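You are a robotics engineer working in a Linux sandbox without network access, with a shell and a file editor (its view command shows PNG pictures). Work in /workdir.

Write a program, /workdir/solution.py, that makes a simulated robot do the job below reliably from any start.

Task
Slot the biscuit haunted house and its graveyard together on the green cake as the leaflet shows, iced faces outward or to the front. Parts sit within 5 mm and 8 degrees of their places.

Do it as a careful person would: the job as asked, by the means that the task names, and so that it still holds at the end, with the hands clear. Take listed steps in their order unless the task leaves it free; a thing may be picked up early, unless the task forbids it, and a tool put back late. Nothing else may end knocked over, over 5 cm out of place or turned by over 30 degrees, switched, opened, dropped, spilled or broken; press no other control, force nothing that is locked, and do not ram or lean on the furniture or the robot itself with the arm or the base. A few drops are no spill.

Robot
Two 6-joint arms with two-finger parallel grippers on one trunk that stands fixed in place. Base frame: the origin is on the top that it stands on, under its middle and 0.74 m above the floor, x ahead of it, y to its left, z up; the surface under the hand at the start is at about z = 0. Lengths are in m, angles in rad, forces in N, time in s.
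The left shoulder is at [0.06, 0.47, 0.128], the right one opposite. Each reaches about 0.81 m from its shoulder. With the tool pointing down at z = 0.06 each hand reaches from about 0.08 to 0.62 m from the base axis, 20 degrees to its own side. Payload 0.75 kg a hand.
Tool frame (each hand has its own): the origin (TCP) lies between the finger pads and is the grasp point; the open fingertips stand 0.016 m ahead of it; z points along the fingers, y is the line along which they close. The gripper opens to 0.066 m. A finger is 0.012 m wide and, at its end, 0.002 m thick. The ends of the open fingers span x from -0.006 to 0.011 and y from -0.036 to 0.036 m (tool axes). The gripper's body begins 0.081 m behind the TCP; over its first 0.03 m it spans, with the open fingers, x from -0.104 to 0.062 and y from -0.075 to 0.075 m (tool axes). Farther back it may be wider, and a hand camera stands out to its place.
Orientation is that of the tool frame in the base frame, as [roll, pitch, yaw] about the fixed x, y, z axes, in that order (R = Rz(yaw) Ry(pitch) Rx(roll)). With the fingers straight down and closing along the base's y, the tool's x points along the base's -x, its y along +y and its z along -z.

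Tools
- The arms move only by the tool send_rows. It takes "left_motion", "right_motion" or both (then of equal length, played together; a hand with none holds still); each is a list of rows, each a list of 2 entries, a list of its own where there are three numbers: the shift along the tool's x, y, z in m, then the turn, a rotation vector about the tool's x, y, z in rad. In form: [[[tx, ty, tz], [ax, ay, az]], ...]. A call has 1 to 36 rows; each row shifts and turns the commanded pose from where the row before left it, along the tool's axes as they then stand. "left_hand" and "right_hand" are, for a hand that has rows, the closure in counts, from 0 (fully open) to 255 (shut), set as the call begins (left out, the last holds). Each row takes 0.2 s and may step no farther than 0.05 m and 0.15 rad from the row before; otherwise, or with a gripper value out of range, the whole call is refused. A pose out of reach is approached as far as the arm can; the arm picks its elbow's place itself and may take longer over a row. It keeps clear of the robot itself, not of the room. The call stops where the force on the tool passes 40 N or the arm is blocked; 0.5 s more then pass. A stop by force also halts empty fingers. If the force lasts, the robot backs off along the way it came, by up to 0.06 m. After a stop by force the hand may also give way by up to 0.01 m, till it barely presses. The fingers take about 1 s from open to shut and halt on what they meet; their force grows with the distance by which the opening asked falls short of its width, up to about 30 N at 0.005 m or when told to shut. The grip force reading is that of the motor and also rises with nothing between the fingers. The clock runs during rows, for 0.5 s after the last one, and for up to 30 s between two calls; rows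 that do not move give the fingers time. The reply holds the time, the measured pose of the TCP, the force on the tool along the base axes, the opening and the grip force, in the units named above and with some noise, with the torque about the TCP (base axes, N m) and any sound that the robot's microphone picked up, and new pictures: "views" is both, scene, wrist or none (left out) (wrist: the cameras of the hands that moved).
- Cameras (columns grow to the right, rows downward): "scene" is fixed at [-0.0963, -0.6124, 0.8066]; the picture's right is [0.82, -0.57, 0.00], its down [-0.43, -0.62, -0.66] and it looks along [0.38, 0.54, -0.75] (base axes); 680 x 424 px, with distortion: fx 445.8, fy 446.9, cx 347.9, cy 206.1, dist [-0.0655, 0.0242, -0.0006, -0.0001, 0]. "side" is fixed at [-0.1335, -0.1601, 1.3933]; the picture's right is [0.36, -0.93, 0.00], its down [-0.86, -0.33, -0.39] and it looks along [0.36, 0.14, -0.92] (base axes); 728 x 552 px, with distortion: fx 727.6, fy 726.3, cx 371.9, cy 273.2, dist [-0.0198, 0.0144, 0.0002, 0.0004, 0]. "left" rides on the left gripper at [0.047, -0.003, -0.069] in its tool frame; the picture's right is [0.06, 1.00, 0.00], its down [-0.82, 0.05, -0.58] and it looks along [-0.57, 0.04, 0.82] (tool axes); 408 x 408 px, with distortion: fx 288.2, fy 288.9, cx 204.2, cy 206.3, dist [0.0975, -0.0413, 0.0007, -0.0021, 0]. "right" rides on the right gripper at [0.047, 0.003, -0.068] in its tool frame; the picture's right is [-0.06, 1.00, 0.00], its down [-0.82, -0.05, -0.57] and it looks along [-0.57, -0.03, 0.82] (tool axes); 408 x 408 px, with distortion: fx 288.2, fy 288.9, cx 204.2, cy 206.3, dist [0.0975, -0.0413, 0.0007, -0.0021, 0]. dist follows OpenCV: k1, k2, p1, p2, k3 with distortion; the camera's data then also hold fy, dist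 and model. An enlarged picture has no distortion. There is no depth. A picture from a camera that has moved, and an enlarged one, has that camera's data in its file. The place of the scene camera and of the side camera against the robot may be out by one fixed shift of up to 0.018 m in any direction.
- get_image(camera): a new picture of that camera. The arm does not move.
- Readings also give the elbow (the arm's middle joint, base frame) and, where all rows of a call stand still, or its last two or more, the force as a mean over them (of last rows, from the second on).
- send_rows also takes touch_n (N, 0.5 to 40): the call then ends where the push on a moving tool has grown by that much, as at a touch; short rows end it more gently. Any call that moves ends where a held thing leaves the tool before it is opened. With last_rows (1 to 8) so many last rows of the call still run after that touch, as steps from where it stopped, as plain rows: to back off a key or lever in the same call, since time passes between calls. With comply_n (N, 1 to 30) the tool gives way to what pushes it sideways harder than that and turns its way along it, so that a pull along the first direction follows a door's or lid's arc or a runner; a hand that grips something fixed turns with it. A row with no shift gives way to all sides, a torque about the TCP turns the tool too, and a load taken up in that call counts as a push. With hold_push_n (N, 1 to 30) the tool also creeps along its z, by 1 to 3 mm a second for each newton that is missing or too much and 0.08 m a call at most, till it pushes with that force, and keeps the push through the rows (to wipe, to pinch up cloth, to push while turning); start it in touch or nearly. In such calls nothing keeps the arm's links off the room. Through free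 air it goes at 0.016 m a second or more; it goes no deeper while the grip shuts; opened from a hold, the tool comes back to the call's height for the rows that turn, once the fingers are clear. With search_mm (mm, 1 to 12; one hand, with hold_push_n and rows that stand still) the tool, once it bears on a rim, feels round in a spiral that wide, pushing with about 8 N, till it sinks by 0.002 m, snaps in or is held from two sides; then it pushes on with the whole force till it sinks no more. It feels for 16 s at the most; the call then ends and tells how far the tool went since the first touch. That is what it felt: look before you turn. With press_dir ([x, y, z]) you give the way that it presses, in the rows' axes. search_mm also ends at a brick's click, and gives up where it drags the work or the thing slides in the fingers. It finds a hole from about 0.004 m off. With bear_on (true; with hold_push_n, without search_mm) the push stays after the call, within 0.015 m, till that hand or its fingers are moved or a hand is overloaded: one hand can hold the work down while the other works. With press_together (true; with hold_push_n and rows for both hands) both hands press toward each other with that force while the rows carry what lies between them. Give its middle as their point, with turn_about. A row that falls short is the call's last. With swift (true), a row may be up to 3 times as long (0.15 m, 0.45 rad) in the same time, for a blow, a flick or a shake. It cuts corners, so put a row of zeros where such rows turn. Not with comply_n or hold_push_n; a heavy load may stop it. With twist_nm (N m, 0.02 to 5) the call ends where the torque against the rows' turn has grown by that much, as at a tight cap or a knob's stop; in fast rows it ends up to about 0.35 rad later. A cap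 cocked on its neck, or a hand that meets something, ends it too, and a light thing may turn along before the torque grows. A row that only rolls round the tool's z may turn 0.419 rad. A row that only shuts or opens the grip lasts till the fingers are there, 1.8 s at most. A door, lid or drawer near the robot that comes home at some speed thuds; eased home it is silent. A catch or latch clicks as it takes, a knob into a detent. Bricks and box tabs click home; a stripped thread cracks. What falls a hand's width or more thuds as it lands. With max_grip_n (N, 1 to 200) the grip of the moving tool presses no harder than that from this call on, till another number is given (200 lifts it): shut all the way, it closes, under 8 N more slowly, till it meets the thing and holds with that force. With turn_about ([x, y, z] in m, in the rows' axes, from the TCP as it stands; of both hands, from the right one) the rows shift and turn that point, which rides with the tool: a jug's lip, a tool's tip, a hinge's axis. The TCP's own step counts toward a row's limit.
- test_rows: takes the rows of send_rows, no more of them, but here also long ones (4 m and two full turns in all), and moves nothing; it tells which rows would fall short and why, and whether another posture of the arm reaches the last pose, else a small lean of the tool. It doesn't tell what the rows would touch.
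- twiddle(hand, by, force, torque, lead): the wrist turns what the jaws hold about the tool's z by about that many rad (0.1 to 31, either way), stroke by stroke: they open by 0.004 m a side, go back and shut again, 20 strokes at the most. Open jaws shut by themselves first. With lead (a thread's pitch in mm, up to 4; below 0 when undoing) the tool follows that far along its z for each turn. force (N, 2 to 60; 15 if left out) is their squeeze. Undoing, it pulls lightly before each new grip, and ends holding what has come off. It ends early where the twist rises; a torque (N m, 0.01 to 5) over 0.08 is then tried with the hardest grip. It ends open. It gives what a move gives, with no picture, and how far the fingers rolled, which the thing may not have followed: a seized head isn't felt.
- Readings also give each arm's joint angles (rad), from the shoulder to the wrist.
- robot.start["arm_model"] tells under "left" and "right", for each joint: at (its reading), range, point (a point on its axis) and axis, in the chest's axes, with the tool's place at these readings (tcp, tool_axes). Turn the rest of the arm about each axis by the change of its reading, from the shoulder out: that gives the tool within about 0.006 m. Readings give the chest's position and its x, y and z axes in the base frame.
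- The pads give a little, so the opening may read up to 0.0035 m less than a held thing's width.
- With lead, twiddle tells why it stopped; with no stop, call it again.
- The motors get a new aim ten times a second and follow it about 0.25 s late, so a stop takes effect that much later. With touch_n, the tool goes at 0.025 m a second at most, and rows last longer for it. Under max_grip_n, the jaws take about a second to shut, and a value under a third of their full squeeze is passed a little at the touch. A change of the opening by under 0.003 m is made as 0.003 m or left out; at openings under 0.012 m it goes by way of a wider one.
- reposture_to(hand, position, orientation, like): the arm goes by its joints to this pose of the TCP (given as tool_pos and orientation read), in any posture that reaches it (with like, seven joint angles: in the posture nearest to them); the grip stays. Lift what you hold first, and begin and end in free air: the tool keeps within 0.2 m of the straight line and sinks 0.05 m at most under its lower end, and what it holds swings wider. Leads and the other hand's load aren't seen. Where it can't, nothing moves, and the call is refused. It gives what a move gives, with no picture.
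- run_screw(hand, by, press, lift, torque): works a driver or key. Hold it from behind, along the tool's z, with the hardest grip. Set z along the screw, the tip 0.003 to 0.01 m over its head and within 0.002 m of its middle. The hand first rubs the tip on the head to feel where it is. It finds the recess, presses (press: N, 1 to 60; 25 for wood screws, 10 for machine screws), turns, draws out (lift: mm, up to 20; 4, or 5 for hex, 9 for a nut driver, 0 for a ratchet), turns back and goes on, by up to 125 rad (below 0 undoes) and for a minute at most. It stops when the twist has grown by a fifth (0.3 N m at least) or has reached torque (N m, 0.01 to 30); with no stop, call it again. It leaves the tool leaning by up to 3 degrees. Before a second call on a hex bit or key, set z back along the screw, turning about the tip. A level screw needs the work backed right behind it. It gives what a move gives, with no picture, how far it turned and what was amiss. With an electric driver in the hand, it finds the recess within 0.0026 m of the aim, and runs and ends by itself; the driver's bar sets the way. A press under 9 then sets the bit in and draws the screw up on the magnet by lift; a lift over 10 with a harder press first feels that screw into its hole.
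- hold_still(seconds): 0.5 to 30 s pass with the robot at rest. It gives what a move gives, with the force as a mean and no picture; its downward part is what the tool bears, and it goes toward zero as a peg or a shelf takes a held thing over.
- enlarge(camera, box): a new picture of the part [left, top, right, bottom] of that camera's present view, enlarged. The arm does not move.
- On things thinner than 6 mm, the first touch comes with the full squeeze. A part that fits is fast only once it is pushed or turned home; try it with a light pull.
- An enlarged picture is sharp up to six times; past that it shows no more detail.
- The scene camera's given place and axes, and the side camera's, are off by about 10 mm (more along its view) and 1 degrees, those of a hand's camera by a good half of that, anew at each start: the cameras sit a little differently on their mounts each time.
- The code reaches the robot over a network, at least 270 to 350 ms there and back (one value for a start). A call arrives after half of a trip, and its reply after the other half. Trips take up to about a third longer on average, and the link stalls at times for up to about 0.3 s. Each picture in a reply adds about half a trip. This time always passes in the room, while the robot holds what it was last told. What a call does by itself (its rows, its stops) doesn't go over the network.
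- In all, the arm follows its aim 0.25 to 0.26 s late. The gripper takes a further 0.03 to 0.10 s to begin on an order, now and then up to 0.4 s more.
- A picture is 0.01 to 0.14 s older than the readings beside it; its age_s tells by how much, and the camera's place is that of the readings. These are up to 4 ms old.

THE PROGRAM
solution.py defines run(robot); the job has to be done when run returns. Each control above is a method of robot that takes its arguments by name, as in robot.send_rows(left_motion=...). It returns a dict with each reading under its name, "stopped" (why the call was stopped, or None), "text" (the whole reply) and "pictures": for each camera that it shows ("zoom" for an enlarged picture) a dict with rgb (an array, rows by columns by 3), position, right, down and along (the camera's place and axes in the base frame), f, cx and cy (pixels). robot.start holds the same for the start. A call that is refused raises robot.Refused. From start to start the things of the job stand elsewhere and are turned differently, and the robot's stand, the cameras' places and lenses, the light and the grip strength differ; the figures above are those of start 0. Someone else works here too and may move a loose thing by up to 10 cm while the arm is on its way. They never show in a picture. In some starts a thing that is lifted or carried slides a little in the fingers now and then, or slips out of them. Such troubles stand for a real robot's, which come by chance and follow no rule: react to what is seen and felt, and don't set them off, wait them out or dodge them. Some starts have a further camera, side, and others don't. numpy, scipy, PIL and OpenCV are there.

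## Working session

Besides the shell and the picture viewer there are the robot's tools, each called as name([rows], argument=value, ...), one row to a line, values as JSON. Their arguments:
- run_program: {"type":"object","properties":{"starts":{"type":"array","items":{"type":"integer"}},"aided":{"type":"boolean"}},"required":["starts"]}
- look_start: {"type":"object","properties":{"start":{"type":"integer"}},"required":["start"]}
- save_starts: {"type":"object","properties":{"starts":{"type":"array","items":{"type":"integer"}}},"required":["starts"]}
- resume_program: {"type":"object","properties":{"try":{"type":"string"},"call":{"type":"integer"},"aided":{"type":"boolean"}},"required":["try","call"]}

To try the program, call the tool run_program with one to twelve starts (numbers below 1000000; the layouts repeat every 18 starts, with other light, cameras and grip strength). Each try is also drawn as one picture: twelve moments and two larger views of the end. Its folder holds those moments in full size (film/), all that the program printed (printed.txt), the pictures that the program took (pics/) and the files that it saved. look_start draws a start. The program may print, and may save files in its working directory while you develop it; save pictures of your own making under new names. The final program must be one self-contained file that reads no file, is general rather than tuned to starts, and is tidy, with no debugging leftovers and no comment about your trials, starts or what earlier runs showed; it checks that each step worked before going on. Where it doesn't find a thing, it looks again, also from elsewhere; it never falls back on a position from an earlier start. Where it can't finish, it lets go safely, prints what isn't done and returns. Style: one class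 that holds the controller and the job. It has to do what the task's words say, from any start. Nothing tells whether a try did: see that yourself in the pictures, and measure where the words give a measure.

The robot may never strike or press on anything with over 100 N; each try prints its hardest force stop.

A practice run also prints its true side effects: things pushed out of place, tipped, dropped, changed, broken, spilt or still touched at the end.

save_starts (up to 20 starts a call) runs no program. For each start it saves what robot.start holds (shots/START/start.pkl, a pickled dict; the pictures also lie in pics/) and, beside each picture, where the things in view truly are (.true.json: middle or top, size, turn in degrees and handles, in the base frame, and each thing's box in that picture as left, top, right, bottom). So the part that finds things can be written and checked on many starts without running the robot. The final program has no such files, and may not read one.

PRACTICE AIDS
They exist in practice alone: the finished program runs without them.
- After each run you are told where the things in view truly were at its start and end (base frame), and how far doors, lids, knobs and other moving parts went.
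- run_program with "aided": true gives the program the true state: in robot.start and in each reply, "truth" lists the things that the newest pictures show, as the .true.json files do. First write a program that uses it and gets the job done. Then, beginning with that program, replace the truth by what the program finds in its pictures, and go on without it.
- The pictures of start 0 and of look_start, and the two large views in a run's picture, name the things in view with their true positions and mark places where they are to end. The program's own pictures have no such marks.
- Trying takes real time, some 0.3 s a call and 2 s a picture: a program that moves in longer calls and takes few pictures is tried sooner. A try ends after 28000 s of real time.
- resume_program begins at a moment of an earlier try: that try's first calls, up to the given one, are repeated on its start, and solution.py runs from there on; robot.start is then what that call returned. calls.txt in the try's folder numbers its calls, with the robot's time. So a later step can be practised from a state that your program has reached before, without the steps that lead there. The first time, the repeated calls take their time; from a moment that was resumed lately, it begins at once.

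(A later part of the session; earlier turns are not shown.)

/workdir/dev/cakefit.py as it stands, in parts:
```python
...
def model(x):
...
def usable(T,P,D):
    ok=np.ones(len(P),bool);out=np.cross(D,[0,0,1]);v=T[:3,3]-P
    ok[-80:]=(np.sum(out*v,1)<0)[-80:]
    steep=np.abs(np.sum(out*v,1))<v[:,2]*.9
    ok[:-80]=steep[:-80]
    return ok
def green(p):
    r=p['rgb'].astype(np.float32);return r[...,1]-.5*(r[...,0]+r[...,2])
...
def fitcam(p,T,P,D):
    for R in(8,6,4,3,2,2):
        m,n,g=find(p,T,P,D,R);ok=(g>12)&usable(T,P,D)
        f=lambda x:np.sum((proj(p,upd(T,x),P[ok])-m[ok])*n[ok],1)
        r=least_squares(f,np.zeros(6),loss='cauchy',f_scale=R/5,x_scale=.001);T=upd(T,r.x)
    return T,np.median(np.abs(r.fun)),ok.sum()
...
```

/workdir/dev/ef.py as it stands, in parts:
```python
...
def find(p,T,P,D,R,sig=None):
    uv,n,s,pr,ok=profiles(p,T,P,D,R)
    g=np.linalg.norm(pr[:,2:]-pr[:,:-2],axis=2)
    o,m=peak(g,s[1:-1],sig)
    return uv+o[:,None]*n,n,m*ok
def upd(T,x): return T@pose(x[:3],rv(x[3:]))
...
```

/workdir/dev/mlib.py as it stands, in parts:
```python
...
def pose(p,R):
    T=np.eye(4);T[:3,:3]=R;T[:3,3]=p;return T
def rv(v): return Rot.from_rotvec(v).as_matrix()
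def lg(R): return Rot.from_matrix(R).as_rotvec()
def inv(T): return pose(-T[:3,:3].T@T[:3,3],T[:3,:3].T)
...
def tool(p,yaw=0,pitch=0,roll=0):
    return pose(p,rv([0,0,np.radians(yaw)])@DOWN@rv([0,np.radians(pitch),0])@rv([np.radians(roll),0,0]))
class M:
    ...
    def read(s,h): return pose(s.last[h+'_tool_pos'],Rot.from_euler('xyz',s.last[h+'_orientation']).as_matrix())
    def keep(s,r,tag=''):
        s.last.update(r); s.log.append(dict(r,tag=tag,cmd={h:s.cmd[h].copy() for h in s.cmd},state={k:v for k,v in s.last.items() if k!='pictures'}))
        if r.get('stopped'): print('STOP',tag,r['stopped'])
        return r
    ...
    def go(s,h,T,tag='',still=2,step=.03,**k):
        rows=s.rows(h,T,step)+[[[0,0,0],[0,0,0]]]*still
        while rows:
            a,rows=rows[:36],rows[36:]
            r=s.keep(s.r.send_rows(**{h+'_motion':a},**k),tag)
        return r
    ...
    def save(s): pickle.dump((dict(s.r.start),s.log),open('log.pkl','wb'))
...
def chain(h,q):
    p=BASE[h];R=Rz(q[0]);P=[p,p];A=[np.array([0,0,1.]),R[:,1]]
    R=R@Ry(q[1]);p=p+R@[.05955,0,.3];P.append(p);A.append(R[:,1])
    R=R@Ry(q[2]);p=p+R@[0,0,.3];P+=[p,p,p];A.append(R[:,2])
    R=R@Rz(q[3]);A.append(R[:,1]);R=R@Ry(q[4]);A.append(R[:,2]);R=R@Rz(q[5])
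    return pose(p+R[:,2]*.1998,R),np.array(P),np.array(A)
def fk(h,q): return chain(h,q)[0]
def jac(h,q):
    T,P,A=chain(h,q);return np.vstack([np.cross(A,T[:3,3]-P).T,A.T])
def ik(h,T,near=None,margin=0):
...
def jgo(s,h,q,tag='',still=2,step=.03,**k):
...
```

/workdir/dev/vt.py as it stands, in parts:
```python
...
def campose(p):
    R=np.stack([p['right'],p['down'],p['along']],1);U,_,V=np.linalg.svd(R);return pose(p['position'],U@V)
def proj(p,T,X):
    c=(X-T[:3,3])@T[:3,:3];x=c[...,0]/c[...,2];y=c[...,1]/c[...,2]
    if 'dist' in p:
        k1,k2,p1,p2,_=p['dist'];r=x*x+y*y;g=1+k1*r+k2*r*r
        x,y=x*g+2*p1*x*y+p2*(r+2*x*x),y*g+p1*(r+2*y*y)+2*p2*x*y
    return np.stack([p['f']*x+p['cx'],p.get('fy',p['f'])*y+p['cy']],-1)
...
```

run_program(starts=[0,5], aided=true)

```text
start 0: the program ran to its end; ended at 342 s after 130 calls; force stops 0; side effects: none; picture: runs/005_start0/film.png
truly, at the start (base frame, m): gingerbread house front middle [0.432, 0.345, 0.078], turned -91.0 degrees; gingerbread side wall middle [0.283, 0.41, 0.047], turned -91.0 degrees; gingerbread side wall middle [0.281, 0.286, 0.047], turned -91.0 degrees; split tree biscuit middle [0.358, 0.406, 0.057], turned -91.0 degrees; pointed tree biscuit middle [0.356, 0.286, 0.055], turned -91.0 degrees; ghost biscuit middle [0.211, 0.257, 0.041], turned -91.0 degrees; gravestone biscuit middle [0.214, 0.445, 0.035], turned -91.0 degrees; gravestone biscuit middle [0.213, 0.383, 0.035], turned -91.0 degrees; gravestone biscuit middle [0.212, 0.321, 0.035], turned -91.0 degrees; plain gingerbread gable middle [0.45, -0.32, 0.078], turned -90.0 degrees; bat biscuit middle [0.285, -0.32, 0.041], turned -90.0 degrees; roof biscuit middle [0.34, -0.32, 0.053], turned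 -90.0 degrees; roof biscuit middle [0.395, -0.32, 0.053], turned -90.0 degrees; sugar pumpkin middle [0.304, -0.503, 0.023], turned -19.0 degrees; fence biscuit middle [0.23, -0.235, 0.032], turned -90.0 degrees; fence biscuit middle [0.23, -0.328, 0.032], turned -90.0 degrees
truly, at the end (base frame, m): gingerbread house front middle [0.432, 0.345, 0.078], turned -91.0 degrees; gingerbread side wall middle [0.283, 0.41, 0.047], turned -91.0 degrees; gingerbread side wall middle [0.281, 0.286, 0.047], turned -91.0 degrees; split tree biscuit middle [0.358, 0.406, 0.057], turned -91.0 degrees; pointed tree biscuit middle [0.356, 0.286, 0.055], turned -91.0 degrees; ghost biscuit middle [0.211, 0.257, 0.041], turned -91.0 degrees; gravestone biscuit middle [0.214, 0.445, 0.035], turned -91.0 degrees; gravestone biscuit middle [0.213, 0.383, 0.035], turned -91.0 degrees; gravestone biscuit middle [0.212, 0.321, 0.035], turned -91.0 degrees; plain gingerbread gable middle [0.45, -0.32, 0.078], turned -90.0 degrees; bat biscuit middle [0.285, -0.32, 0.041], turned -90.0 degrees; roof biscuit middle [0.34, -0.32, 0.053], turned -90.0 degrees; roof biscuit middle [0.395, -0.32, 0.053], turned -90.0 degrees; sugar pumpkin middle [0.304, -0.503, 0.023], turned -19.0 degrees; fence biscuit middle [0.23, -0.235, 0.032], turned -90.0 degrees; fence biscuit middle [0.23, -0.328, 0.032], turned -90.0 degrees
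t 5 [-4.4  0.6 -1.4  0.3 -3.5 -3.1]
right 6 [ -1.7 -36.8   9.1   4.4 -12.6   0.4]
right 7 [-2.9  0.4 -1.2  8.1 -3.5 -3. ]
right 8 [ 3.1  2.6  2.   1.1 -1.5 -3. ]
right 9 [ -4.3 -36.2   6.7   7.1  -4.8  -0.6]
   0 0.03 [  1.  -32.9   1.3   7.2  -2.2  -1.7]
   0 -0.06 [ -6.  -31.4  -0.4   5.8  -2.3  -4.8]
   0 0.03 [  1.8 -31.4   0.8   7.5  -2.7  -4.1]
   1 0.03 [ 1.9 -0.1 -4.7  5.9  2.4  0.1]
   1 -0.06 [  0.6 -32.7  -2.5   4.7  -2.4  -0.5]
   1 0.03 [ 1.4 -1.9 -3.8  1.8 -1.4  0.3]
   2 0.03 [ 0.3 -3.1  0.2  4.5 -0.1 -2.1]
   2 -0.06 [ 0.1 -3.1 -4.8  4.7 -2.6 -2.1]
   2 0.03 [ 0.2 -3.1  3.5  3.4 -1.7 -1.6]
   3 0.03 [-0.2 -3.7  3.4  6.  -1.4 -3.6]
   3 -0.06 [-0.1 -5.5  5.7  3.2 -5.8 -6. ]
   3 0.03 [-2.  -3.4  0.9 13.3 -2.1 -8.1]
   4 0.03 [-1.7 -3.3 -7.9  5.8 14.9 -5.8]
   4 -0.06 [-2.5 -3.5 -5.7  4.3 -2.6 -4.1]
   4 0.03 [-1.9 -4.5 -3.2  4.9  5.7 -4.7]
   5 0.03 [-1.3 -4.3 -5.2  3.4  6.5  4.6]
   5 -0.06 [-1.  -5.  -4.2  3.1  1.3 -4.7]
   5 0.03 [-1.2 -4.4 -5.2  3.6  2.2  2.9]
right 10 [ 3.2 -0.9 -4.2  1.8 -3.5  5.9]
right 11 [ -3.3  -6.2  -5.7   8.5 -10.1   4.7]
right 12 [  0.7 -30.8   4.3  -2.    2.4  -6.7]
right 13 [ 3.1 -3.5 -0.1  6.6 -3.7  0.6]
right 14 [  4.1 -40.4  17.6  -0.7 -10.   -1. ]
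right 15 [ -2.8 -35.4  -2.5   3.5  -5.1   3. ]
right 16 [ -5.8 -25.8  -1.6   9.3  -1.6  -3.2]
right 17 [  3.2   7.1 -14.5   0.7   1.8  -1.5]
right 18 [ -4.4 -29.1  -2.4   5.8  -2.3  -3.3]
right 19 [ -2.5  11.6 -21.1  -1.    8.7  -3.6]
right 20 [ -3.1   4.  -23.6   5.5   9.9  -3.4]
right 21 [ -1.3 -41.2  13.7  -0.8  -9.5  -0.9]
right 22 [-2.3  2.7 -2.   3.  -4.4  4.2]
right 23 [  0.4 -31.7  -0.5   1.6  -6.3   1.7]
right 24 [ -2.1   4.4 -15.   -4.8  -0.6   2.9]
time: 340.1
left_tool_pos: [0.3008, 0.4703, 0.3169]
left_orientation: [3.14, -0.012, 3.14]
left_force: [1.3, -0.1, 0.1]
left_ft_torque: [-0.02, -0.04, 0.03]
left_finger_gap: 0.0659
left_grasp_force: 0.0
left_joint angles: [0.0, -0.34, 0.0, 1.621, -0.002, 1.873, -0.002]
left_elbow: [0.0161, 0.4699, 0.4311]
right_tool_pos: [0.2994, -0.4702, 0.3148]
right_orientation: [-3.141, -0.012, 3.138]
right_force: [-6.3, -1.2, -8.1]
right_ft_torque: [0.09, -0.28, 0.03]
right_finger_gap: 0.0659
right_grasp_force: 0.1
right_joint angles: [0.0, -0.347, 0.0, 1.634, 0.0, 1.868, 0.003]
right_elbow: [0.0138, -0.47, 0.43]
chest position: [-0.0, 0.0, 0.1282]
chest axes: [[1.0, 0.0, 0.0], [0.0, 1.0, 0.0], [0.0, 0.0, 1.0]]
(array([-0.6, -0.2, -5.2]), array([-0. ,  0.7, -0.2]))
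(array([-0.5,  0. , -4.1]), array([-0.1,  0.6, -0.2]))

start 5: the program ran to its end; ended at 331 s after 130 calls; force stops 0; side effects: none; picture: runs/005_start5/film.png
truly, at the start (base frame, m): gingerbread house front middle [0.469, 0.375, 0.078], turned -86.0 degrees; gingerbread side wall middle [0.315, 0.426, 0.047], turned -86.0 degrees; gingerbread side wall middle [0.324, 0.303, 0.047], turned -86.0 degrees; split tree biscuit middle [0.39, 0.43, 0.057], turned -86.0 degrees; pointed tree biscuit middle [0.399, 0.31, 0.055], turned -86.0 degrees; ghost biscuit middle [0.257, 0.268, 0.041], turned -86.0 degrees; gravestone biscuit middle [0.243, 0.455, 0.035], turned -86.0 degrees; gravestone biscuit middle [0.247, 0.393, 0.035], turned -86.0 degrees; gravestone biscuit middle [0.252, 0.332, 0.035], turned -86.0 degrees; plain gingerbread gable middle [0.431, -0.323, 0.078], turned -87.0 degrees; bat biscuit middle [0.266, -0.332, 0.041], turned -87.0 degrees; roof biscuit middle [0.321, -0.329, 0.053], turned -87.0 degrees; roof biscuit middle [0.376, -0.326, 0.053], turned -87.0 degrees; sugar pumpkin middle [0.562, -0.306, 0.023], turned 15.0 degrees; fence biscuit middle [0.206, -0.25, 0.032], turned -87.0 degrees; fence biscuit middle [0.211, -0.343, 0.032], turned -87.0 degrees
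truly, at the end (base frame, m): gingerbread house front middle [0.469, 0.375, 0.078], turned -86.0 degrees; gingerbread side wall middle [0.315, 0.426, 0.047], turned -86.0 degrees; gingerbread side wall middle [0.324, 0.303, 0.047], turned -86.0 degrees; split tree biscuit middle [0.39, 0.43, 0.057], turned -86.0 degrees; pointed tree biscuit middle [0.399, 0.31, 0.055], turned -86.0 degrees; ghost biscuit middle [0.257, 0.268, 0.041], turned -86.0 degrees; gravestone biscuit middle [0.243, 0.455, 0.035], turned -86.0 degrees; gravestone biscuit middle [0.247, 0.393, 0.035], turned -86.0 degrees; gravestone biscuit middle [0.252, 0.332, 0.035], turned -86.0 degrees; plain gingerbread gable middle [0.431, -0.323, 0.078], turned -87.0 degrees; bat biscuit middle [0.266, -0.332, 0.041], turned -87.0 degrees; roof biscuit middle [0.321, -0.329, 0.053], turned -87.0 degrees; roof biscuit middle [0.376, -0.326, 0.053], turned -87.0 degrees; sugar pumpkin middle [0.562, -0.306, 0.023], turned 15.0 degrees; fence biscuit middle [0.206, -0.25, 0.032], turned -87.0 degrees; fence biscuit middle [0.211, -0.343, 0.032], turned -87.0 degrees
-4.8]
right 6 [ -0.6 -36.3   9.1  -0.2 -16.7   4.6]
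right 7 [ -6.5   9.8 -16.9  12.9   7.1  -6.1]
right 8 [-2.8 -3.6  4.6  6.8 -1.8 -5.1]
right 9 [ -5.7 -30.7  -0.1   9.2  -1.7  -1.2]
   0 0.03 [ -2.3 -30.3  -0.1   8.7  -2.   -3.9]
   0 -0.06 [ -5.6 -28.3  -1.4   9.6  -2.1  -4.3]
   0 0.03 [ -1.2 -27.1  -3.4   7.4   2.   -3.4]
   1 0.03 [-3.6  2.9 -9.3  7.7  6.1 -4.6]
   1 -0.06 [ -5.3 -26.  -10.8   9.3   7.6  -5.6]
   1 0.03 [ -4.5   3.7 -11.5   8.5   5.7  -5. ]
   2 0.03 [ -5.    3.9 -11.4   9.2   7.2  -5.6]
   2 -0.06 [ -4.8   5.4 -22.2   7.6   7.3  -4.5]
   2 0.03 [-4.5  4.6 -3.3  8.4  4.6 -5.2]
   3 0.03 [-3.9  3.6 -5.5  9.5  3.1 -4.6]
   3 -0.06 [-5.2  3.6 -7.5  4.6  3.8 -6.8]
   3 0.03 [-4.7  3.1 -7.5  8.6  2.5 -6. ]
   4 0.03 [-5.2  3.  -7.9  9.6 10.9 -5.1]
   4 -0.06 [-5.2  3.8 -8.9 10.  -3.6 -5.1]
   4 0.03 [-4.6  1.5 -4.2  9.3 -1.6 -3.6]
   5 0.03 [-4.   0.9 -2.9  8.6 -4.7  0.9]
   5 -0.06 [-3.9  0.8 -1.4  8.3 -7.3 -7.3]
   5 0.03 [-4.   0.4 -0.6 10.  -6.4 -1.8]
right 10 [ -3.2   6.1 -13.1   3.6  -2.1  -0.9]
right 11 [ -7.1 -11.    2.1  13.   -8.1  -4.5]
right 12 [ -3.1 -27.6  -0.4  -0.6  -0.3  -4.5]
right 13 [-0.7  2.5 -5.1  8.6  1.7  3.3]
right 14 [ -1.4 -37.1  10.9  -2.5 -10.5  -5. ]
right 15 [ -6.4 -33.2  -6.4   8.1  -1.9  -2.8]
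right 16 [ -4.  -27.2   1.2   2.2  -3.    7.6]
right 17 [ -1.6   8.2 -15.7   5.2   6.6  -4.8]
right 18 [ -6.2 -31.4   0.5  10.6  -5.2  -5.2]
right 19 [ -5.8   5.9  -6.7   0.3  -1.6 -11. ]
right 20 [  1.4 -32.   -8.5   2.   -0.8  -3.1]
right 21 [-3.8  2.3  0.3  6.4 -4.2  2.3]
right 22 [ -2.9 -37.4  12.2   1.8 -14.9   0.4]
right 23 [ -8.1   6.3 -21.7   3.8   5.9   1.2]
right 24 [ -4.  -36.9  -2.9   8.9   1.7  -2.9]
time: 329.3
left_tool_pos: [0.3005, 0.4703, 0.3167]
left_orientation: [3.14, -0.016, 3.14]
left_force: [-0.8, 0.0, -0.2]
left_ft_torque: [0.02, 0.02, 0.0]
left_finger_gap: 0.0659
left_grasp_force: 0.2
left_joint angles: [0.0, -0.34, 0.0, 1.621, -0.002, 1.876, -0.003]
left_elbow: [0.0158, 0.4701, 0.431]
right_tool_pos: [0.2986, -0.4702, 0.3165]
right_orientation: [3.141, -0.005, 3.141]
right_force: [-7.7, -1.2, -8.4]
right_ft_torque: [0.07, -0.26, 0.06]
right_finger_gap: 0.0659
right_grasp_force: 0.0
right_joint angles: [0.0, -0.353, 0.0, 1.632, 0.0, 1.869, 0.0]
right_elbow: [0.0119, -0.4699, 0.4301]
chest position: [0.0001, -0.0, 0.128]
chest axes: [[1.0, 0.0, 0.0], [0.0, 1.0, 0.0], [0.0, 0.0, 1.0]]
(array([-1.4, -0.2, -3.5]), array([ 0. ,  0.3, -0. ]))
(array([-1.3,  0. , -2.9]), array([ 0. ,  0.3, -0. ]))
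```

```bash
cd /workdir/dev; cat > calib.py <<'E'
from cakefit import *
from mlib import *
import time
def coarse2(p,T,P,D):
    g=cv2.GaussianBlur(np.clip(green(p),0,40),(0,0),1.5);gx=cv2.Sobel(g,5,1,0);gy=cv2.Sobel(g,5,0,1);G=cv2.GaussianBlur(np.hypot(gx,gy),(0,0),2)
    best=(-1,);c=np.array([-.04,-.044,0]);Q=P[::5]
    sh=np.stack(np.meshgrid(np.arange(-.06,.061,.003),np.arange(-.06,.061,.003),[0]),-1).reshape(-1,3)
    for yaw in np.radians(np.arange(-16,16.1,2)):
      for dz in(-.02,0,.02):
        A=pose(c+[0,0,dz],rv([0,0,yaw]))@pose(-c,np.eye(3))
        m=proj(p,T,(Q@A[:3,:3].T+A[:3,3])[None]+sh[:,None]).astype(np.float32)
        sc=cv2.remap(G,m[...,0],m[...,1],1).sum(1);i=sc.argmax()
        if sc[i]>best[0]: best=(sc[i],pose(sh[i],np.eye(3))@A)
    return inv(best[1])@T
out={}
for s in(0,5):
    st,log=pickle.load(open(f'../runs/005_start{s}/log.pkl','rb'))
    C=pose([.387,.04,.022],np.eye(3));P,D=model(x0);V=[];last=None
    for r in log:
        for c,p in (r.get('pictures') or {}).items():
            T0=inv(C)@campose(p)
            T=coarse2(p,T0,P,D) if r['tag']=='view' else last@T0
            T,e,n=fitcam(p,T,P,D);T,e,n=fitcam(p,T,P,D);last=T@inv(T0)
            V.append((c,p,T,r['state'],r['tag'],e,n,r['cmd'][c]))
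    print(s,[(round(v[5],2),int(v[6])) for v in V if v[4]=='view'])
    out[s]=V
pickle.dump(out,open('cakeviews.pkl','wb'))
E
time python3 calib.py 2>&1 | sed 's/np.float64//g'
```

```text
0 [((0.31), 365), ((0.4), 433), ((0.37), 326), ((0.51), 400), ((0.45), 341), ((0.37), 371), ((0.37), 385), ((0.38), 385), ((0.45), 332), ((0.29), 374), ((0.45), 368), ((0.47), 338), ((0.4), 407), ((0.38), 306), ((0.42), 337), ((0.33), 378), ((0.41), 413), ((0.28), 377), ((0.35), 310), ((0.34), 265), ((0.33), 314), ((0.47), 61), ((0.44), 326), ((0.39), 367), ((0.41), 306), ((0.32), 400), ((0.36), 328), ((0.37), 321), ((0.34), 408), ((0.36), 373), ((0.37), 397), ((0.36), 351), ((0.43), 323), ((0.41), 325), ((0.34), 419), ((0.33), 350), ((0.46), 345), ((0.32), 413), ((0.34), 391), ((0.38), 418), ((0.38), 293), ((0.43), 348), ((0.48), 317), ((0.75), 249), ((0.45), 304), ((0.35), 412), ((0.42), 201), ((0.41), 347)]
5 [((0.25), 344), ((0.24), 441), ((0.43), 343), ((0.39), 382), ((0.44), 341), ((0.33), 385), ((0.4), 401), ((0.28), 382), ((0.34), 325), ((0.37), 368), ((0.4), 381), ((0.36), 359), ((0.35), 388), ((0.4), 343), ((0.36), 337), ((0.32), 393), ((0.29), 396), ((0.33), 375), ((0.36), 308), ((0.33), 312), ((0.33), 311), ((0.38), 225), ((0.46), 317), ((0.34), 374), ((0.33), 324), ((0.3), 401), ((0.34), 314), ((0.37), 292), ((0.34), 418), ((0.39), 371), ((0.3), 418), ((0.36), 363), ((0.41), 328), ((0.42), 317), ((0.34), 409), ((0.3), 359), ((0.36), 356), ((0.34), 400), ((0.34), 394), ((0.38), 430), ((0.45), 315), ((0.4), 381), ((0.38), 373), ((0.41), 311), ((0.32), 417), ((0.3), 161), ((0.47), 361), ((0.35), 324)]
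real	0m42.289s
user	0m31.616s
sys	0m12.768s
```

```bash
cd /workdir/dev; cat > ba.py <<'E'
from cakefit import *
out=pickle.load(open('cakeviews.pkl','rb'))
V=[list(v) for s in out for v in out[s] if v[4]=='view' and v[6]>280]
x=np.r_[x0,0,0,0]
def cam(p,x): return dict(p,f=p['f']*(1+x[-3]/100),fy=p['fy']*(1+x[-3]/100),cx=p['cx']+x[-2],cy=p['cy']+x[-1])
for it in range(5):
    P,D=model(x[:-3]);N=len(x);H=np.zeros((N,N));b=np.zeros(N);dP=[(model(x[:-3]+.01*np.eye(N-3)[k])[0]-P)/.01 for k in range(N-3)];E=[];keep=[]
    for v in V:
        p=cam(v[1],x);T=v[2];m,n,g=find(p,T,P,D,2);ok=(g>12)&usable(T,P,D)
        f=lambda p,T,P:np.sum((proj(p,T,P[ok])-m[ok])*n[ok],1)
        r=f(p,T,P);w=1/(1+(r/.4)**2)
        Jc=np.stack([(f(p,upd(T,1e-5*e),P)-r)/1e-5 for e in np.eye(6)],1)
        Jm=np.stack([(f(p,T,P+.01*d)-r)/.01 for d in dP]+[(f(cam(v[1],x+.01*e),T,P)-r)/.01 for e in np.eye(N)[-3:]],1)
        A=np.linalg.inv(Jc.T@(w[:,None]*Jc));B=Jc.T@(w[:,None]*Jm);g=Jc.T@(w*r)
        H+=Jm.T@(w[:,None]*Jm)-B.T@A@B;b+=Jm.T@(w*r)-B.T@A@g;keep.append((A,B,g));E.append(np.median(abs(r)))
    pr=np.ones(N)*.5;pr[[0,1,3,4,7,10]]=1e6
    if len(sys.argv)>1: pr[-3:]=1e8
    dx=-np.linalg.solve(H+np.diag(pr),b+pr*(x-np.r_[x0,0,0,0]));x+=dx
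    for v,(A,B,g) in zip(V,keep): v[2]=upd(v[2],-A@(g+B@dx))
    print(np.mean(E))
print(x[:33].reshape(11,3));print(x[33:41]);print('hx,hy,hr,w,c,sr,sh,xa,xb,ya,yb, f%,cx,cy',x[41:]);np.save('cakex.npy',x)
E
python3 ba.py
```

```text
0.37215676832071676
0.21019990832785848
0.16500001512100887
0.15085442695001347
0.14715590116542068
[[  50.     -0.     60.89]
 [ -50.     -0.     60.65]
 [  -0.05   48.     50.65]
 [  -0.01  -48.     50.64]
 [  12.04 -144.94   36.45]
 [ -69.95 -106.93   24.47]
 [ -69.93 -166.91   24.45]
 [-121.96 -139.91   24.41]
 [ -91.97   55.     24.71]
 [-134.     63.04   44.79]
 [-134.    -62.99   44.58]]
[ -67.73   -3.37  -89.75    2.63 -111.72   -3.34 -133.7     2.67]
hx,hy,hr,w,c,sr,sh,xa,xb,ya,yb, f%,cx,cy [ -93.97  -50.01    4.27    7.53    0.02    7.52    2.02   70.65 -150.56  109.74 -199.43   -0.24   -0.27   -0.37]
```

```bash
cd /workdir/dev; cat > kin.py <<'E'
from cakefit import *
from mlib import *
import os
if not os.path.exists('cv2.pkl'):
    out=pickle.load(open('cakeviews.pkl','rb'));x=np.load('cakex.npy');P,D=model(x[:-3]);O={}
    for s in out:
        O[s]=[]
        for c,p,T,st,tag,e,n,cmd in out[s]:
            p=dict(p,cx=p['cx']-.4,cy=p['cy']-.4);T,e,n=fitcam(p,T,P,D)
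            if n>280 and e<.25: O[s].append((c,campose(p),T,st,tag,cmd))
    pickle.dump(O,open('cv2.pkl','wb'))
O=pickle.load(open('cv2.pkl','rb'))
XC={h:pose([.0471,-.0027*k,-.0683],np.array([[.06*k,-.8165,-.5745],[.998,.049*k,.0345*k],[0,-.5755,.818]])) for h,k in(('left',1),('right',-1))}
for h in XC: U,_,V=np.linalg.svd(XC[h][:3,:3]);XC[h][:3,:3]=U@V
def grav(h,q):
    T,P,A=chain(h,q);z=T[:3,2]
    ms=[(.8,1,P[1]+.65*(P[2]-P[1])),(.75,2,P[2]+.6*(P[3]-P[2])),(.9,5,P[3]+.1*z-.015*T[:3,0])]
    return np.array([sum(A[j]@np.cross(c-P[j],[0,0,-9.81*m]) for m,k,c in ms if k>=j) for j in range(6)])
def rd(st,h): return pose(st[h+'_tool_pos'],Rot.from_euler('xyz',st[h+'_orientation']).as_matrix())
if __name__=='__main__':
  for s in O:
    for h in XC:
        V=[v for v in O[s] if v[0]==h]
        Xr=[inv(rd(v[3],h))@v[1] for v in V];X=pose(np.mean([x[:3,3] for x in Xr],0),Rot.from_matrix([x[:3,:3] for x in Xr]).mean().as_matrix())
        Q=np.array([ik(h,v[1]@inv(X)) for v in V]);G=np.array([grav(h,q) for q in Q]);view=np.array([v[4]=='view' for v in V])
        E=np.array([ik(h,v[5]) for v in V])-Q
        def pred(x,mode):
            C=pose(np.array([.387,.04,.022])+x[:3],rv(x[3:6]));o=[]
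            for q,g,e in zip(Q,G,E):
                dq=x[12:18]+(x[18:24]*g if mode>0 else 0)+(x[24:30]*np.tanh(g/.05) if mode>1 else 0)+(x[30:36]*np.tanh(e/.002) if mode>2 else 0)
                o.append(inv(C)@fk(h,q+dq)@upd(X,x[6:12]))
            return o
        def err(x,mode):
            return np.array([np.r_[(a@[0,0,.15,1]-v[2]@[0,0,.15,1])[:3],lg(a[:3,:3]@v[2][:3,:3].T)] for a,v in zip(pred(x,mode),V)])
        for mode in range(4):
            f=lambda x:np.r_[(err(x,mode)*np.r_[[1e3]*3,[200]*3]*np.where(view,1,.3)[:,None]).ravel(),x/np.r_[.1,.1,.003,.001,.001,.3,[.005]*3,[.015]*3,[.05]*6,[.05]*18]]
            r=least_squares(f,np.zeros(36),x_scale=.001);e=err(r.x,mode)
            print(s,h,mode,'rms mm',e[view,:3].std(0)*1e3,'deg',np.degrees(e[view,3:].std(0)))
        x=r.x;print(' cake',x[:6]*1e3,'cam',x[6:12]*1e3);print(' off',x[12:18]*1e3,'flex',x[18:24]*1e3,'\n play',x[24:30]*1e3,'fric',x[30:36]*1e3)
        if s==0:
          for v,a in zip(V,e):
            if v[4]!='view': print('   ',v[4],a[:3]*1e3,np.degrees(a[3:]))
E
time python3 kin.py
```

```text
0 left 0 rms mm [0.3  0.23 0.48] deg [0.08 0.09 0.03]
0 left 1 rms mm [0.3  0.23 0.49] deg [0.07 0.09 0.03]
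0 left 2 rms mm [0.3  0.23 0.48] deg [0.07 0.09 0.03]
0 left 3 rms mm [0.27 0.21 0.47] deg [0.07 0.09 0.03]
 cake [-4.32  9.23 -1.15 -0.39  0.82  7.74] cam [-0.25  3.91 -4.41 -3.77  0.37 -1.04]
 off [ -0.51   4.68  -3.69  38.46  27.04 -12.95] flex [ 0.   -0.07 -0.57 -0.47  0.4  -0.39] 
 play [-0.    4.68 -3.69 -0.59 -0.36  1.29] fric [-0.4   0.26 -0.04 -0.27 -0.   -0.31]
    step0 [-0.55 -0.1  -0.01] [-0.01 -0.08 -0.02]
    step0 [-0.49 -0.32  0.12] [-0.02 -0.05 -0.04]
    step0 [-0.42 -0.26 -0.04] [-0.06  0.03  0.01]
    step1 [-0.4  -0.06  0.1 ] [ 0.   -0.06 -0.01]
    step1 [-0.49 -0.01 -0.19] [ 0.01 -0.09 -0.05]
    step2 [-0.48 -0.16 -0.05] [-0.03  0.01 -0.02]
    step2 [-0.17  0.23 -0.16] [-0.05 -0.01 -0.04]
    step2 [-0.67 -0.25 -0.04] [-0.02 -0.09 -0.04]
    step3 [-0.15 -0.02  0.05] [-0.05 -0.06 -0.04]
    step4 [-0.52 -0.24 -0.15] [-0.   -0.08 -0.01]
    step5 [-0.57 -0.41 -0.01] [ 0.01 -0.05 -0.04]
    step5 [-0.46 -0.28  0.09] [ 0.02 -0.1  -0.01]
    step1 [-0.38  0.38 -0.23] [ 0.05 -0.1   0.03]
    step2 [ 0.03  0.9  -0.48] [-0.13  0.1   0.01]
    step3 [ 0.09  0.85 -0.42] [-0.07  0.02  0.01]
    step4 [-0.3   0.61 -0.41] [-0.04  0.   -0.01]
    step5 [ 0.03  0.59 -0.41] [-0.03  0.04 -0.  ]
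0 right 0 rms mm [0.24 0.29 0.21] deg [0.07 0.08 0.03]
0 right 1 rms mm [0.24 0.29 0.21] deg [0.07 0.07 0.03]
0 right 2 rms mm [0.24 0.29 0.21] deg [0.07 0.07 0.03]
0 right 3 rms mm [0.22 0.27 0.21] deg [0.07 0.08 0.04]
 cake [-12.37   3.48  -2.08   0.27   0.2   -1.5 ] cam [ 1.48  1.44 -0.22  1.61 -4.22 -2.74]
 off [-1.82 -0.84  4.69 -4.44 36.37  8.9 ] flex [-0.   -0.06 -1.86  1.01  1.39  2.49] 
 play [-0.   -0.84  4.69  0.12 -0.11  0.24] fric [ 0.11 -0.07  0.07  0.25 -0.21  0.17]
    step0 [-0.35  0.11 -0.07] [ 0.05 -0.08  0.01]
    step0 [ 0.09 -0.26  0.2 ] [ 0.02 -0.01 -0.01]
    step0 [-0.16  0.15 -0.11] [ 0.04 -0.06  0.01]
    step1 [-0.11  0.06 -0.09] [ 0.03 -0.03  0.02]
    step1 [0.15 0.   0.01] [ 0.06 -0.03 -0.  ]
    step1 [ 0.14 -0.01 -0.13] [ 0.07 -0.04  0.02]
    step2 [ 0.14  0.13 -0.3 ] [ 0.02 -0.04  0.  ]
    step2 [ 0.05 -0.03 -0.02] [ 0.07 -0.    0.01]
    step2 [-0.18 -0.13 -0.01] [ 0.06 -0.03 -0.01]
    step3 [-0.1   0.05 -0.3 ] [ 0.04 -0.04  0.02]
    step3 [ 0.09  0.23 -0.29] [0.06 0.01 0.02]
    step3 [-0.28 -0.1  -0.27] [ 0.03 -0.02  0.01]
    step4 [-0.1  -0.05 -0.17] [ 0.04 -0.    0.  ]
    step4 [-0.2   0.07 -0.09] [ 0.03  0.01 -0.03]
    step4 [-0.02  0.05 -0.24] [ 0.08 -0.03  0.01]
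    step5 [-0.09  0.1   0.12] [ 0.02 -0.01 -0.04]
    step5 [ 0.08 -0.08 -0.02] [ 0.04  0.03 -0.04]
    step5 [-0.09  0.08 -0.1 ] [ 0.03 -0.03 -0.01]
    step0 [ 0.11 -0.01  0.12] [-0.01  0.02  0.04]
    step1 [0.15 0.01 0.07] [ 0.02 -0.05 -0.01]
    step2 [ 0.02 -0.25 -0.22] [ 0.05 -0.01  0.02]
    step3 [-0.14 -0.02  0.06] [-0.04  0.03  0.02]
    step4 [ 0.11 -0.04  0.14] [-0.04  0.02  0.03]
    step5 [-0.04  0.02 -0.11] [ 0.01 -0.    0.04]
5 left 0 rms mm [0.28 0.19 0.32] deg [0.05 0.06 0.04]
5 left 1 rms mm [0.26 0.19 0.29] deg [0.05 0.05 0.04]
5 left 2 rms mm [0.25 0.19 0.3 ] deg [0.05 0.06 0.04]
5 left 3 rms mm [0.25 0.19 0.3 ] deg [0.05 0.06 0.04]
 cake [-9.43  3.22 -0.74 -0.27  0.38 -3.53] cam [ 3.04  2.35  0.63 -1.5  -3.   -4.31]
 off [  0.85  -3.32   4.91 -21.21  -5.86  -5.53] flex [ 0.    0.39 -1.34 -0.92  2.93 -0.41] 
 play [-0.   -3.32  4.91  0.24 -0.24  1.02] fric [-0.12 -0.02  0.06  0.01 -0.05  0.01]
5 right 0 rms mm [0.2  0.3  0.47] deg [0.05 0.06 0.07]
5 right 1 rms mm [0.21 0.25 0.49] deg [0.06 0.05 0.05]
5 right 2 rms mm [0.21 0.25 0.49] deg [0.06 0.05 0.06]
5 right 3 rms mm [0.22 0.25 0.48] deg [0.06 0.05 0.06]
 cake [-17.65  12.26  -2.25  -0.39  -1.34  13.73] cam [-0.09 -3.29 -4.44  3.26  5.16  3.43]
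 off [-3.64 -4.72 -2.53 62.09  7.55 -2.32] flex [-0.   -0.1   1.57  2.11  4.99  5.96] 
 play [-0.   -4.72 -2.53 -0.03  0.26  1.23] fric [-0.22  0.33 -0.11  0.11  0.3   0.19]
real	0m24.124s
user	0m28.777s
sys	0m0.064s
```

```bash
cd /workdir/dev
cat > fric.py <<'E'
from kin import *
for s in(0,5):
    st,log=pickle.load(open(f'../runs/005_start{s}/log.pkl','rb'))
    for h in XC:
        R=[];prev=None
        for r in log:
            if r['tag']=='repo':break
            q=ik(h,rd(r['state'],h));c=ik(h,r['cmd'][h])
            if prev is not None: R.append((c-q,q-prev,grav(h,q),jac(h,q).T@np.r_[r['state'][h+'_force'],r['state'][h+'_ft_torque']],c-pc))
            prev=q;pc=c
        if not R: continue
        E,dQ,G,F,dC=[np.array(a) for a in zip(*R)]
        for j in range(6):
            ok=abs(dC[:,j])>.05;sg=np.sign(dC[ok,j]);g=G[ok,j]
            A=np.stack([sg*0+1,g,sg,sg*abs(g)],1)
            if j in(0,):A=A[:,[0,2]]
            x=np.linalg.lstsq(A,E[ok,j]*1e3,rcond=None)[0]
            y=np.linalg.lstsq(A,F[ok,j],rcond=None)[0]
            print(s,h,j,ok.sum(),'e:1,g,s,s|g|',x,'res %.1f'%(A@x-E[ok,j]*1e3).std(),'tau',y,'res %.2f'%(A@y-F[ok,j]).std(),'g range %.2f %.2f'%(g.min(),g.max()))
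E
sed -i "s/if r\['tag'\]=='repo':break/if r['tag']=='repo' and h=='left':break\n            if r['tag']=='repo':continue/" fric.py; python3 fric.py
```

```text
0 left 0 26 e:1,g,s,s|g| [1.95 0.76] res 3.4 tau [-0.08 -0.22] res 0.82 g range 0.00 0.00
0 left 1 26 e:1,g,s,s|g| [-0.87 -1.67  5.01  1.56] res 4.9 tau [-1.77  0.34 -0.14  0.04] res 1.07 g range 2.99 9.23
0 left 2 27 e:1,g,s,s|g| [-97.17  22.56 -22.59   7.52] res 8.0 tau [-19.66   4.93   3.64  -1.86] res 1.61 g range 3.77 4.31
0 left 3 27 e:1,g,s,s|g| [-3.03 -7.52  3.84 -7.41] res 2.6 tau [-0.02  0.08  0.   -0.07] res 0.26 g range -0.40 0.28
0 left 4 25 e:1,g,s,s|g| [ -2.02 -23.08   5.04  -4.69] res 3.8 tau [-0.27 27.27  0.57 24.67] res 2.47 g range -0.16 0.34
0 left 5 28 e:1,g,s,s|g| [ -0.21 -25.83   4.05 -37.46] res 4.1 tau [ 0.    0.01 -0.05  0.53] res 0.03 g range -0.06 0.06
0 right 0 26 e:1,g,s,s|g| [-1.13  1.98] res 2.3 tau [0.32 0.09] res 0.83 g range 0.00 0.00
0 right 1 26 e:1,g,s,s|g| [-2.31 -1.94  3.95  2.08] res 3.4 tau [ 0.76 -0.01  0.63 -0.05] res 1.10 g range 3.01 9.13
0 right 2 27 e:1,g,s,s|g| [ 3.67 -1.36  8.71 -0.45] res 6.9 tau [  8.93  -2.35 -10.77   1.74] res 1.33 g range 3.72 4.36
0 right 3 25 e:1,g,s,s|g| [ 3.33 -7.45  1.65 -1.29] res 3.0 tau [-0.    1.06 -0.09  1.49] res 0.23 g range -0.31 0.54
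0 right 4 29 e:1,g,s,s|g| [-2.6  -1.33  3.95 -5.2 ] res 4.1 tau [ 0.31 -5.29  2.4  -8.86] res 2.28 g range -0.17 0.48
0 right 5 27 e:1,g,s,s|g| [ -0.97 -32.71   0.55  88.45] res 2.2 tau [-0.    0.2  -0.03  0.3 ] res 0.03 g range -0.08 0.06
5 left 0 26 e:1,g,s,s|g| [0.37 0.31] res 4.6 tau [ 0.04 -0.22] res 0.72 g range 0.00 0.00
5 left 1 26 e:1,g,s,s|g| [ 0.65 -2.12  3.92  1.89] res 4.0 tau [-1.77  0.36 -0.79  0.12] res 0.54 g range 2.98 8.90
5 left 2 26 e:1,g,s,s|g| [ -7.71   0.81 -65.79  17.16] res 6.7 tau [-10.96   2.75  -5.12   0.41] res 1.52 g range 3.77 4.32
5 left 3 27 e:1,g,s,s|g| [-1.66  0.53  3.29 -2.63] res 2.7 tau [-0.   -0.14 -0.09  0.25] res 0.21 g range -0.40 0.29
5 left 4 25 e:1,g,s,s|g| [ -1.39 -51.95   5.48 -61.2 ] res 3.4 tau [-0.2  19.46  0.35 17.13] res 2.41 g range -0.17 0.34
5 left 5 28 e:1,g,s,s|g| [-0.02 -9.53  4.08 -7.02] res 4.7 tau [ 0.01  0.5  -0.05  0.68] res 0.03 g range -0.06 0.06
5 right 0 26 e:1,g,s,s|g| [-2.82  0.97] res 4.1 tau [0.27 0.01] res 0.84 g range 0.00 0.00
5 right 1 26 e:1,g,s,s|g| [ 4.29 -2.4   8.76  1.47] res 3.6 tau [ 0.09  0.09 -0.45  0.13] res 1.02 g range 2.98 9.46
5 right 2 26 e:1,g,s,s|g| [-20.2    3.85  27.67  -5.1 ] res 6.9 tau [ 1.25 -0.31 -5.4   0.38] res 0.91 g range 3.53 4.37
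5 right 3 24 e:1,g,s,s|g| [  4.48 -14.2    4.38 -16.66] res 3.3 tau [-0.05 -1.86 -0.06 -1.64] res 0.23 g range -0.30 0.55
5 right 4 28 e:1,g,s,s|g| [-1.56  4.15  4.41 -0.35] res 5.2 tau [ 0.46 -1.4   1.62 -0.81] res 2.40 g range -0.16 0.48
5 right 5 27 e:1,g,s,s|g| [ -1.35 -49.56   0.58 105.  ] res 3.7 tau [ 0.01  0.21 -0.02 -0.34] res 0.04 g range -0.08 0.06
```

```bash
cd /workdir; cp dev/mlib.py solution.py; cat >> solution.py <<'E'
def run(robot):
    np.set_printoptions(precision=1,suppress=True,linewidth=160)
    m=M(robot);f=open('o.txt','w');h='right'
    T=m.cmd['left'].copy();T[2,3]=.3;m.go('left',T);m.jgo('left',ik('left',tool([.3,.47,.3])))
    def e(): return (ik(h,m.cmd[h])-ik(h,m.read(h)))*1e3
    for T in(tool([.3,-.25,.25],90),tool([.36,-.02,.14],90,0)):
        m.jgo(h,ik(h,T))
        m.keep(robot.reposture_to(hand=h,position=T[:3,3].tolist(),orientation=Rot.from_matrix(T[:3,:3]).as_euler('xyz').tolist()),'repo');m.cmd[h]=T
        q=ik(h,T);print('POSE',q*1e3,e(),file=f)
        for d in(.06,-.06):
            q=q+d;m.jgo(h,q,still=0);print('step',d,e(),m.last['time'],m.last[h+'_force'],file=f)
            for w in(.5,1,2,4,8,16):
                m.keep(robot.hold_still(seconds=w));print('   ',w,e(),m.last['time'],m.last[h+'_force'],file=f)
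        s=np.array([.002,.005,.004,.002,.002,.002])
        for d in [1]*8+[-1]*12+[1]*8:
            q=q+d*s;m.jgo(h,q,still=1);print('stair',d,e(),m.last[h+'_force'],m.last[h+'_ft_torque'],file=f)
    m.save()
E
```

```text
(no output)
```

run_program(starts=[0])

```text
start 0: the program ran to its end; ended at 236 s after 90 calls; force stops 0; side effects: none; picture: runs/006_start0/film.png
truly, at the start (base frame, m): gingerbread house front middle [0.432, 0.345, 0.078], turned -91.0 degrees; gingerbread side wall middle [0.283, 0.41, 0.047], turned -91.0 degrees; gingerbread side wall middle [0.281, 0.286, 0.047], turned -91.0 degrees; split tree biscuit middle [0.358, 0.406, 0.057], turned -91.0 degrees; pointed tree biscuit middle [0.356, 0.286, 0.055], turned -91.0 degrees; ghost biscuit middle [0.211, 0.257, 0.041], turned -91.0 degrees; gravestone biscuit middle [0.214, 0.445, 0.035], turned -91.0 degrees; gravestone biscuit middle [0.213, 0.383, 0.035], turned -91.0 degrees; gravestone biscuit middle [0.212, 0.321, 0.035], turned -91.0 degrees; plain gingerbread gable middle [0.45, -0.32, 0.078], turned -90.0 degrees; bat biscuit middle [0.285, -0.32, 0.041], turned -90.0 degrees; roof biscuit middle [0.34, -0.32, 0.053], turned -90.0 degrees; roof biscuit middle [0.395, -0.32, 0.053], turned -90.0 degrees; sugar pumpkin middle [0.304, -0.503, 0.023], turned -19.0 degrees; fence biscuit middle [0.23, -0.235, 0.032], turned -90.0 degrees; fence biscuit middle [0.23, -0.328, 0.032], turned -90.0 degrees
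truly, at the end (base frame, m): gingerbread house front middle [0.432, 0.345, 0.078], turned -91.0 degrees; gingerbread side wall middle [0.283, 0.41, 0.047], turned -91.0 degrees; gingerbread side wall middle [0.281, 0.286, 0.047], turned -91.0 degrees; split tree biscuit middle [0.358, 0.406, 0.057], turned -91.0 degrees; pointed tree biscuit middle [0.356, 0.286, 0.055], turned -91.0 degrees; ghost biscuit middle [0.211, 0.257, 0.041], turned -91.0 degrees; gravestone biscuit middle [0.214, 0.445, 0.035], turned -91.0 degrees; gravestone biscuit middle [0.213, 0.383, 0.035], turned -91.0 degrees; gravestone biscuit middle [0.212, 0.321, 0.035], turned -91.0 degrees; plain gingerbread gable middle [0.45, -0.32, 0.078], turned -90.0 degrees; bat biscuit middle [0.285, -0.32, 0.041], turned -90.0 degrees; roof biscuit middle [0.34, -0.32, 0.053], turned -90.0 degrees; roof biscuit middle [0.395, -0.32, 0.053], turned -90.0 degrees; sugar pumpkin middle [0.304, -0.503, 0.023], turned -19.0 degrees; fence biscuit middle [0.23, -0.235, 0.032], turned -90.0 degrees; fence biscuit middle [0.23, -0.328, 0.032], turned -90.0 degrees
```

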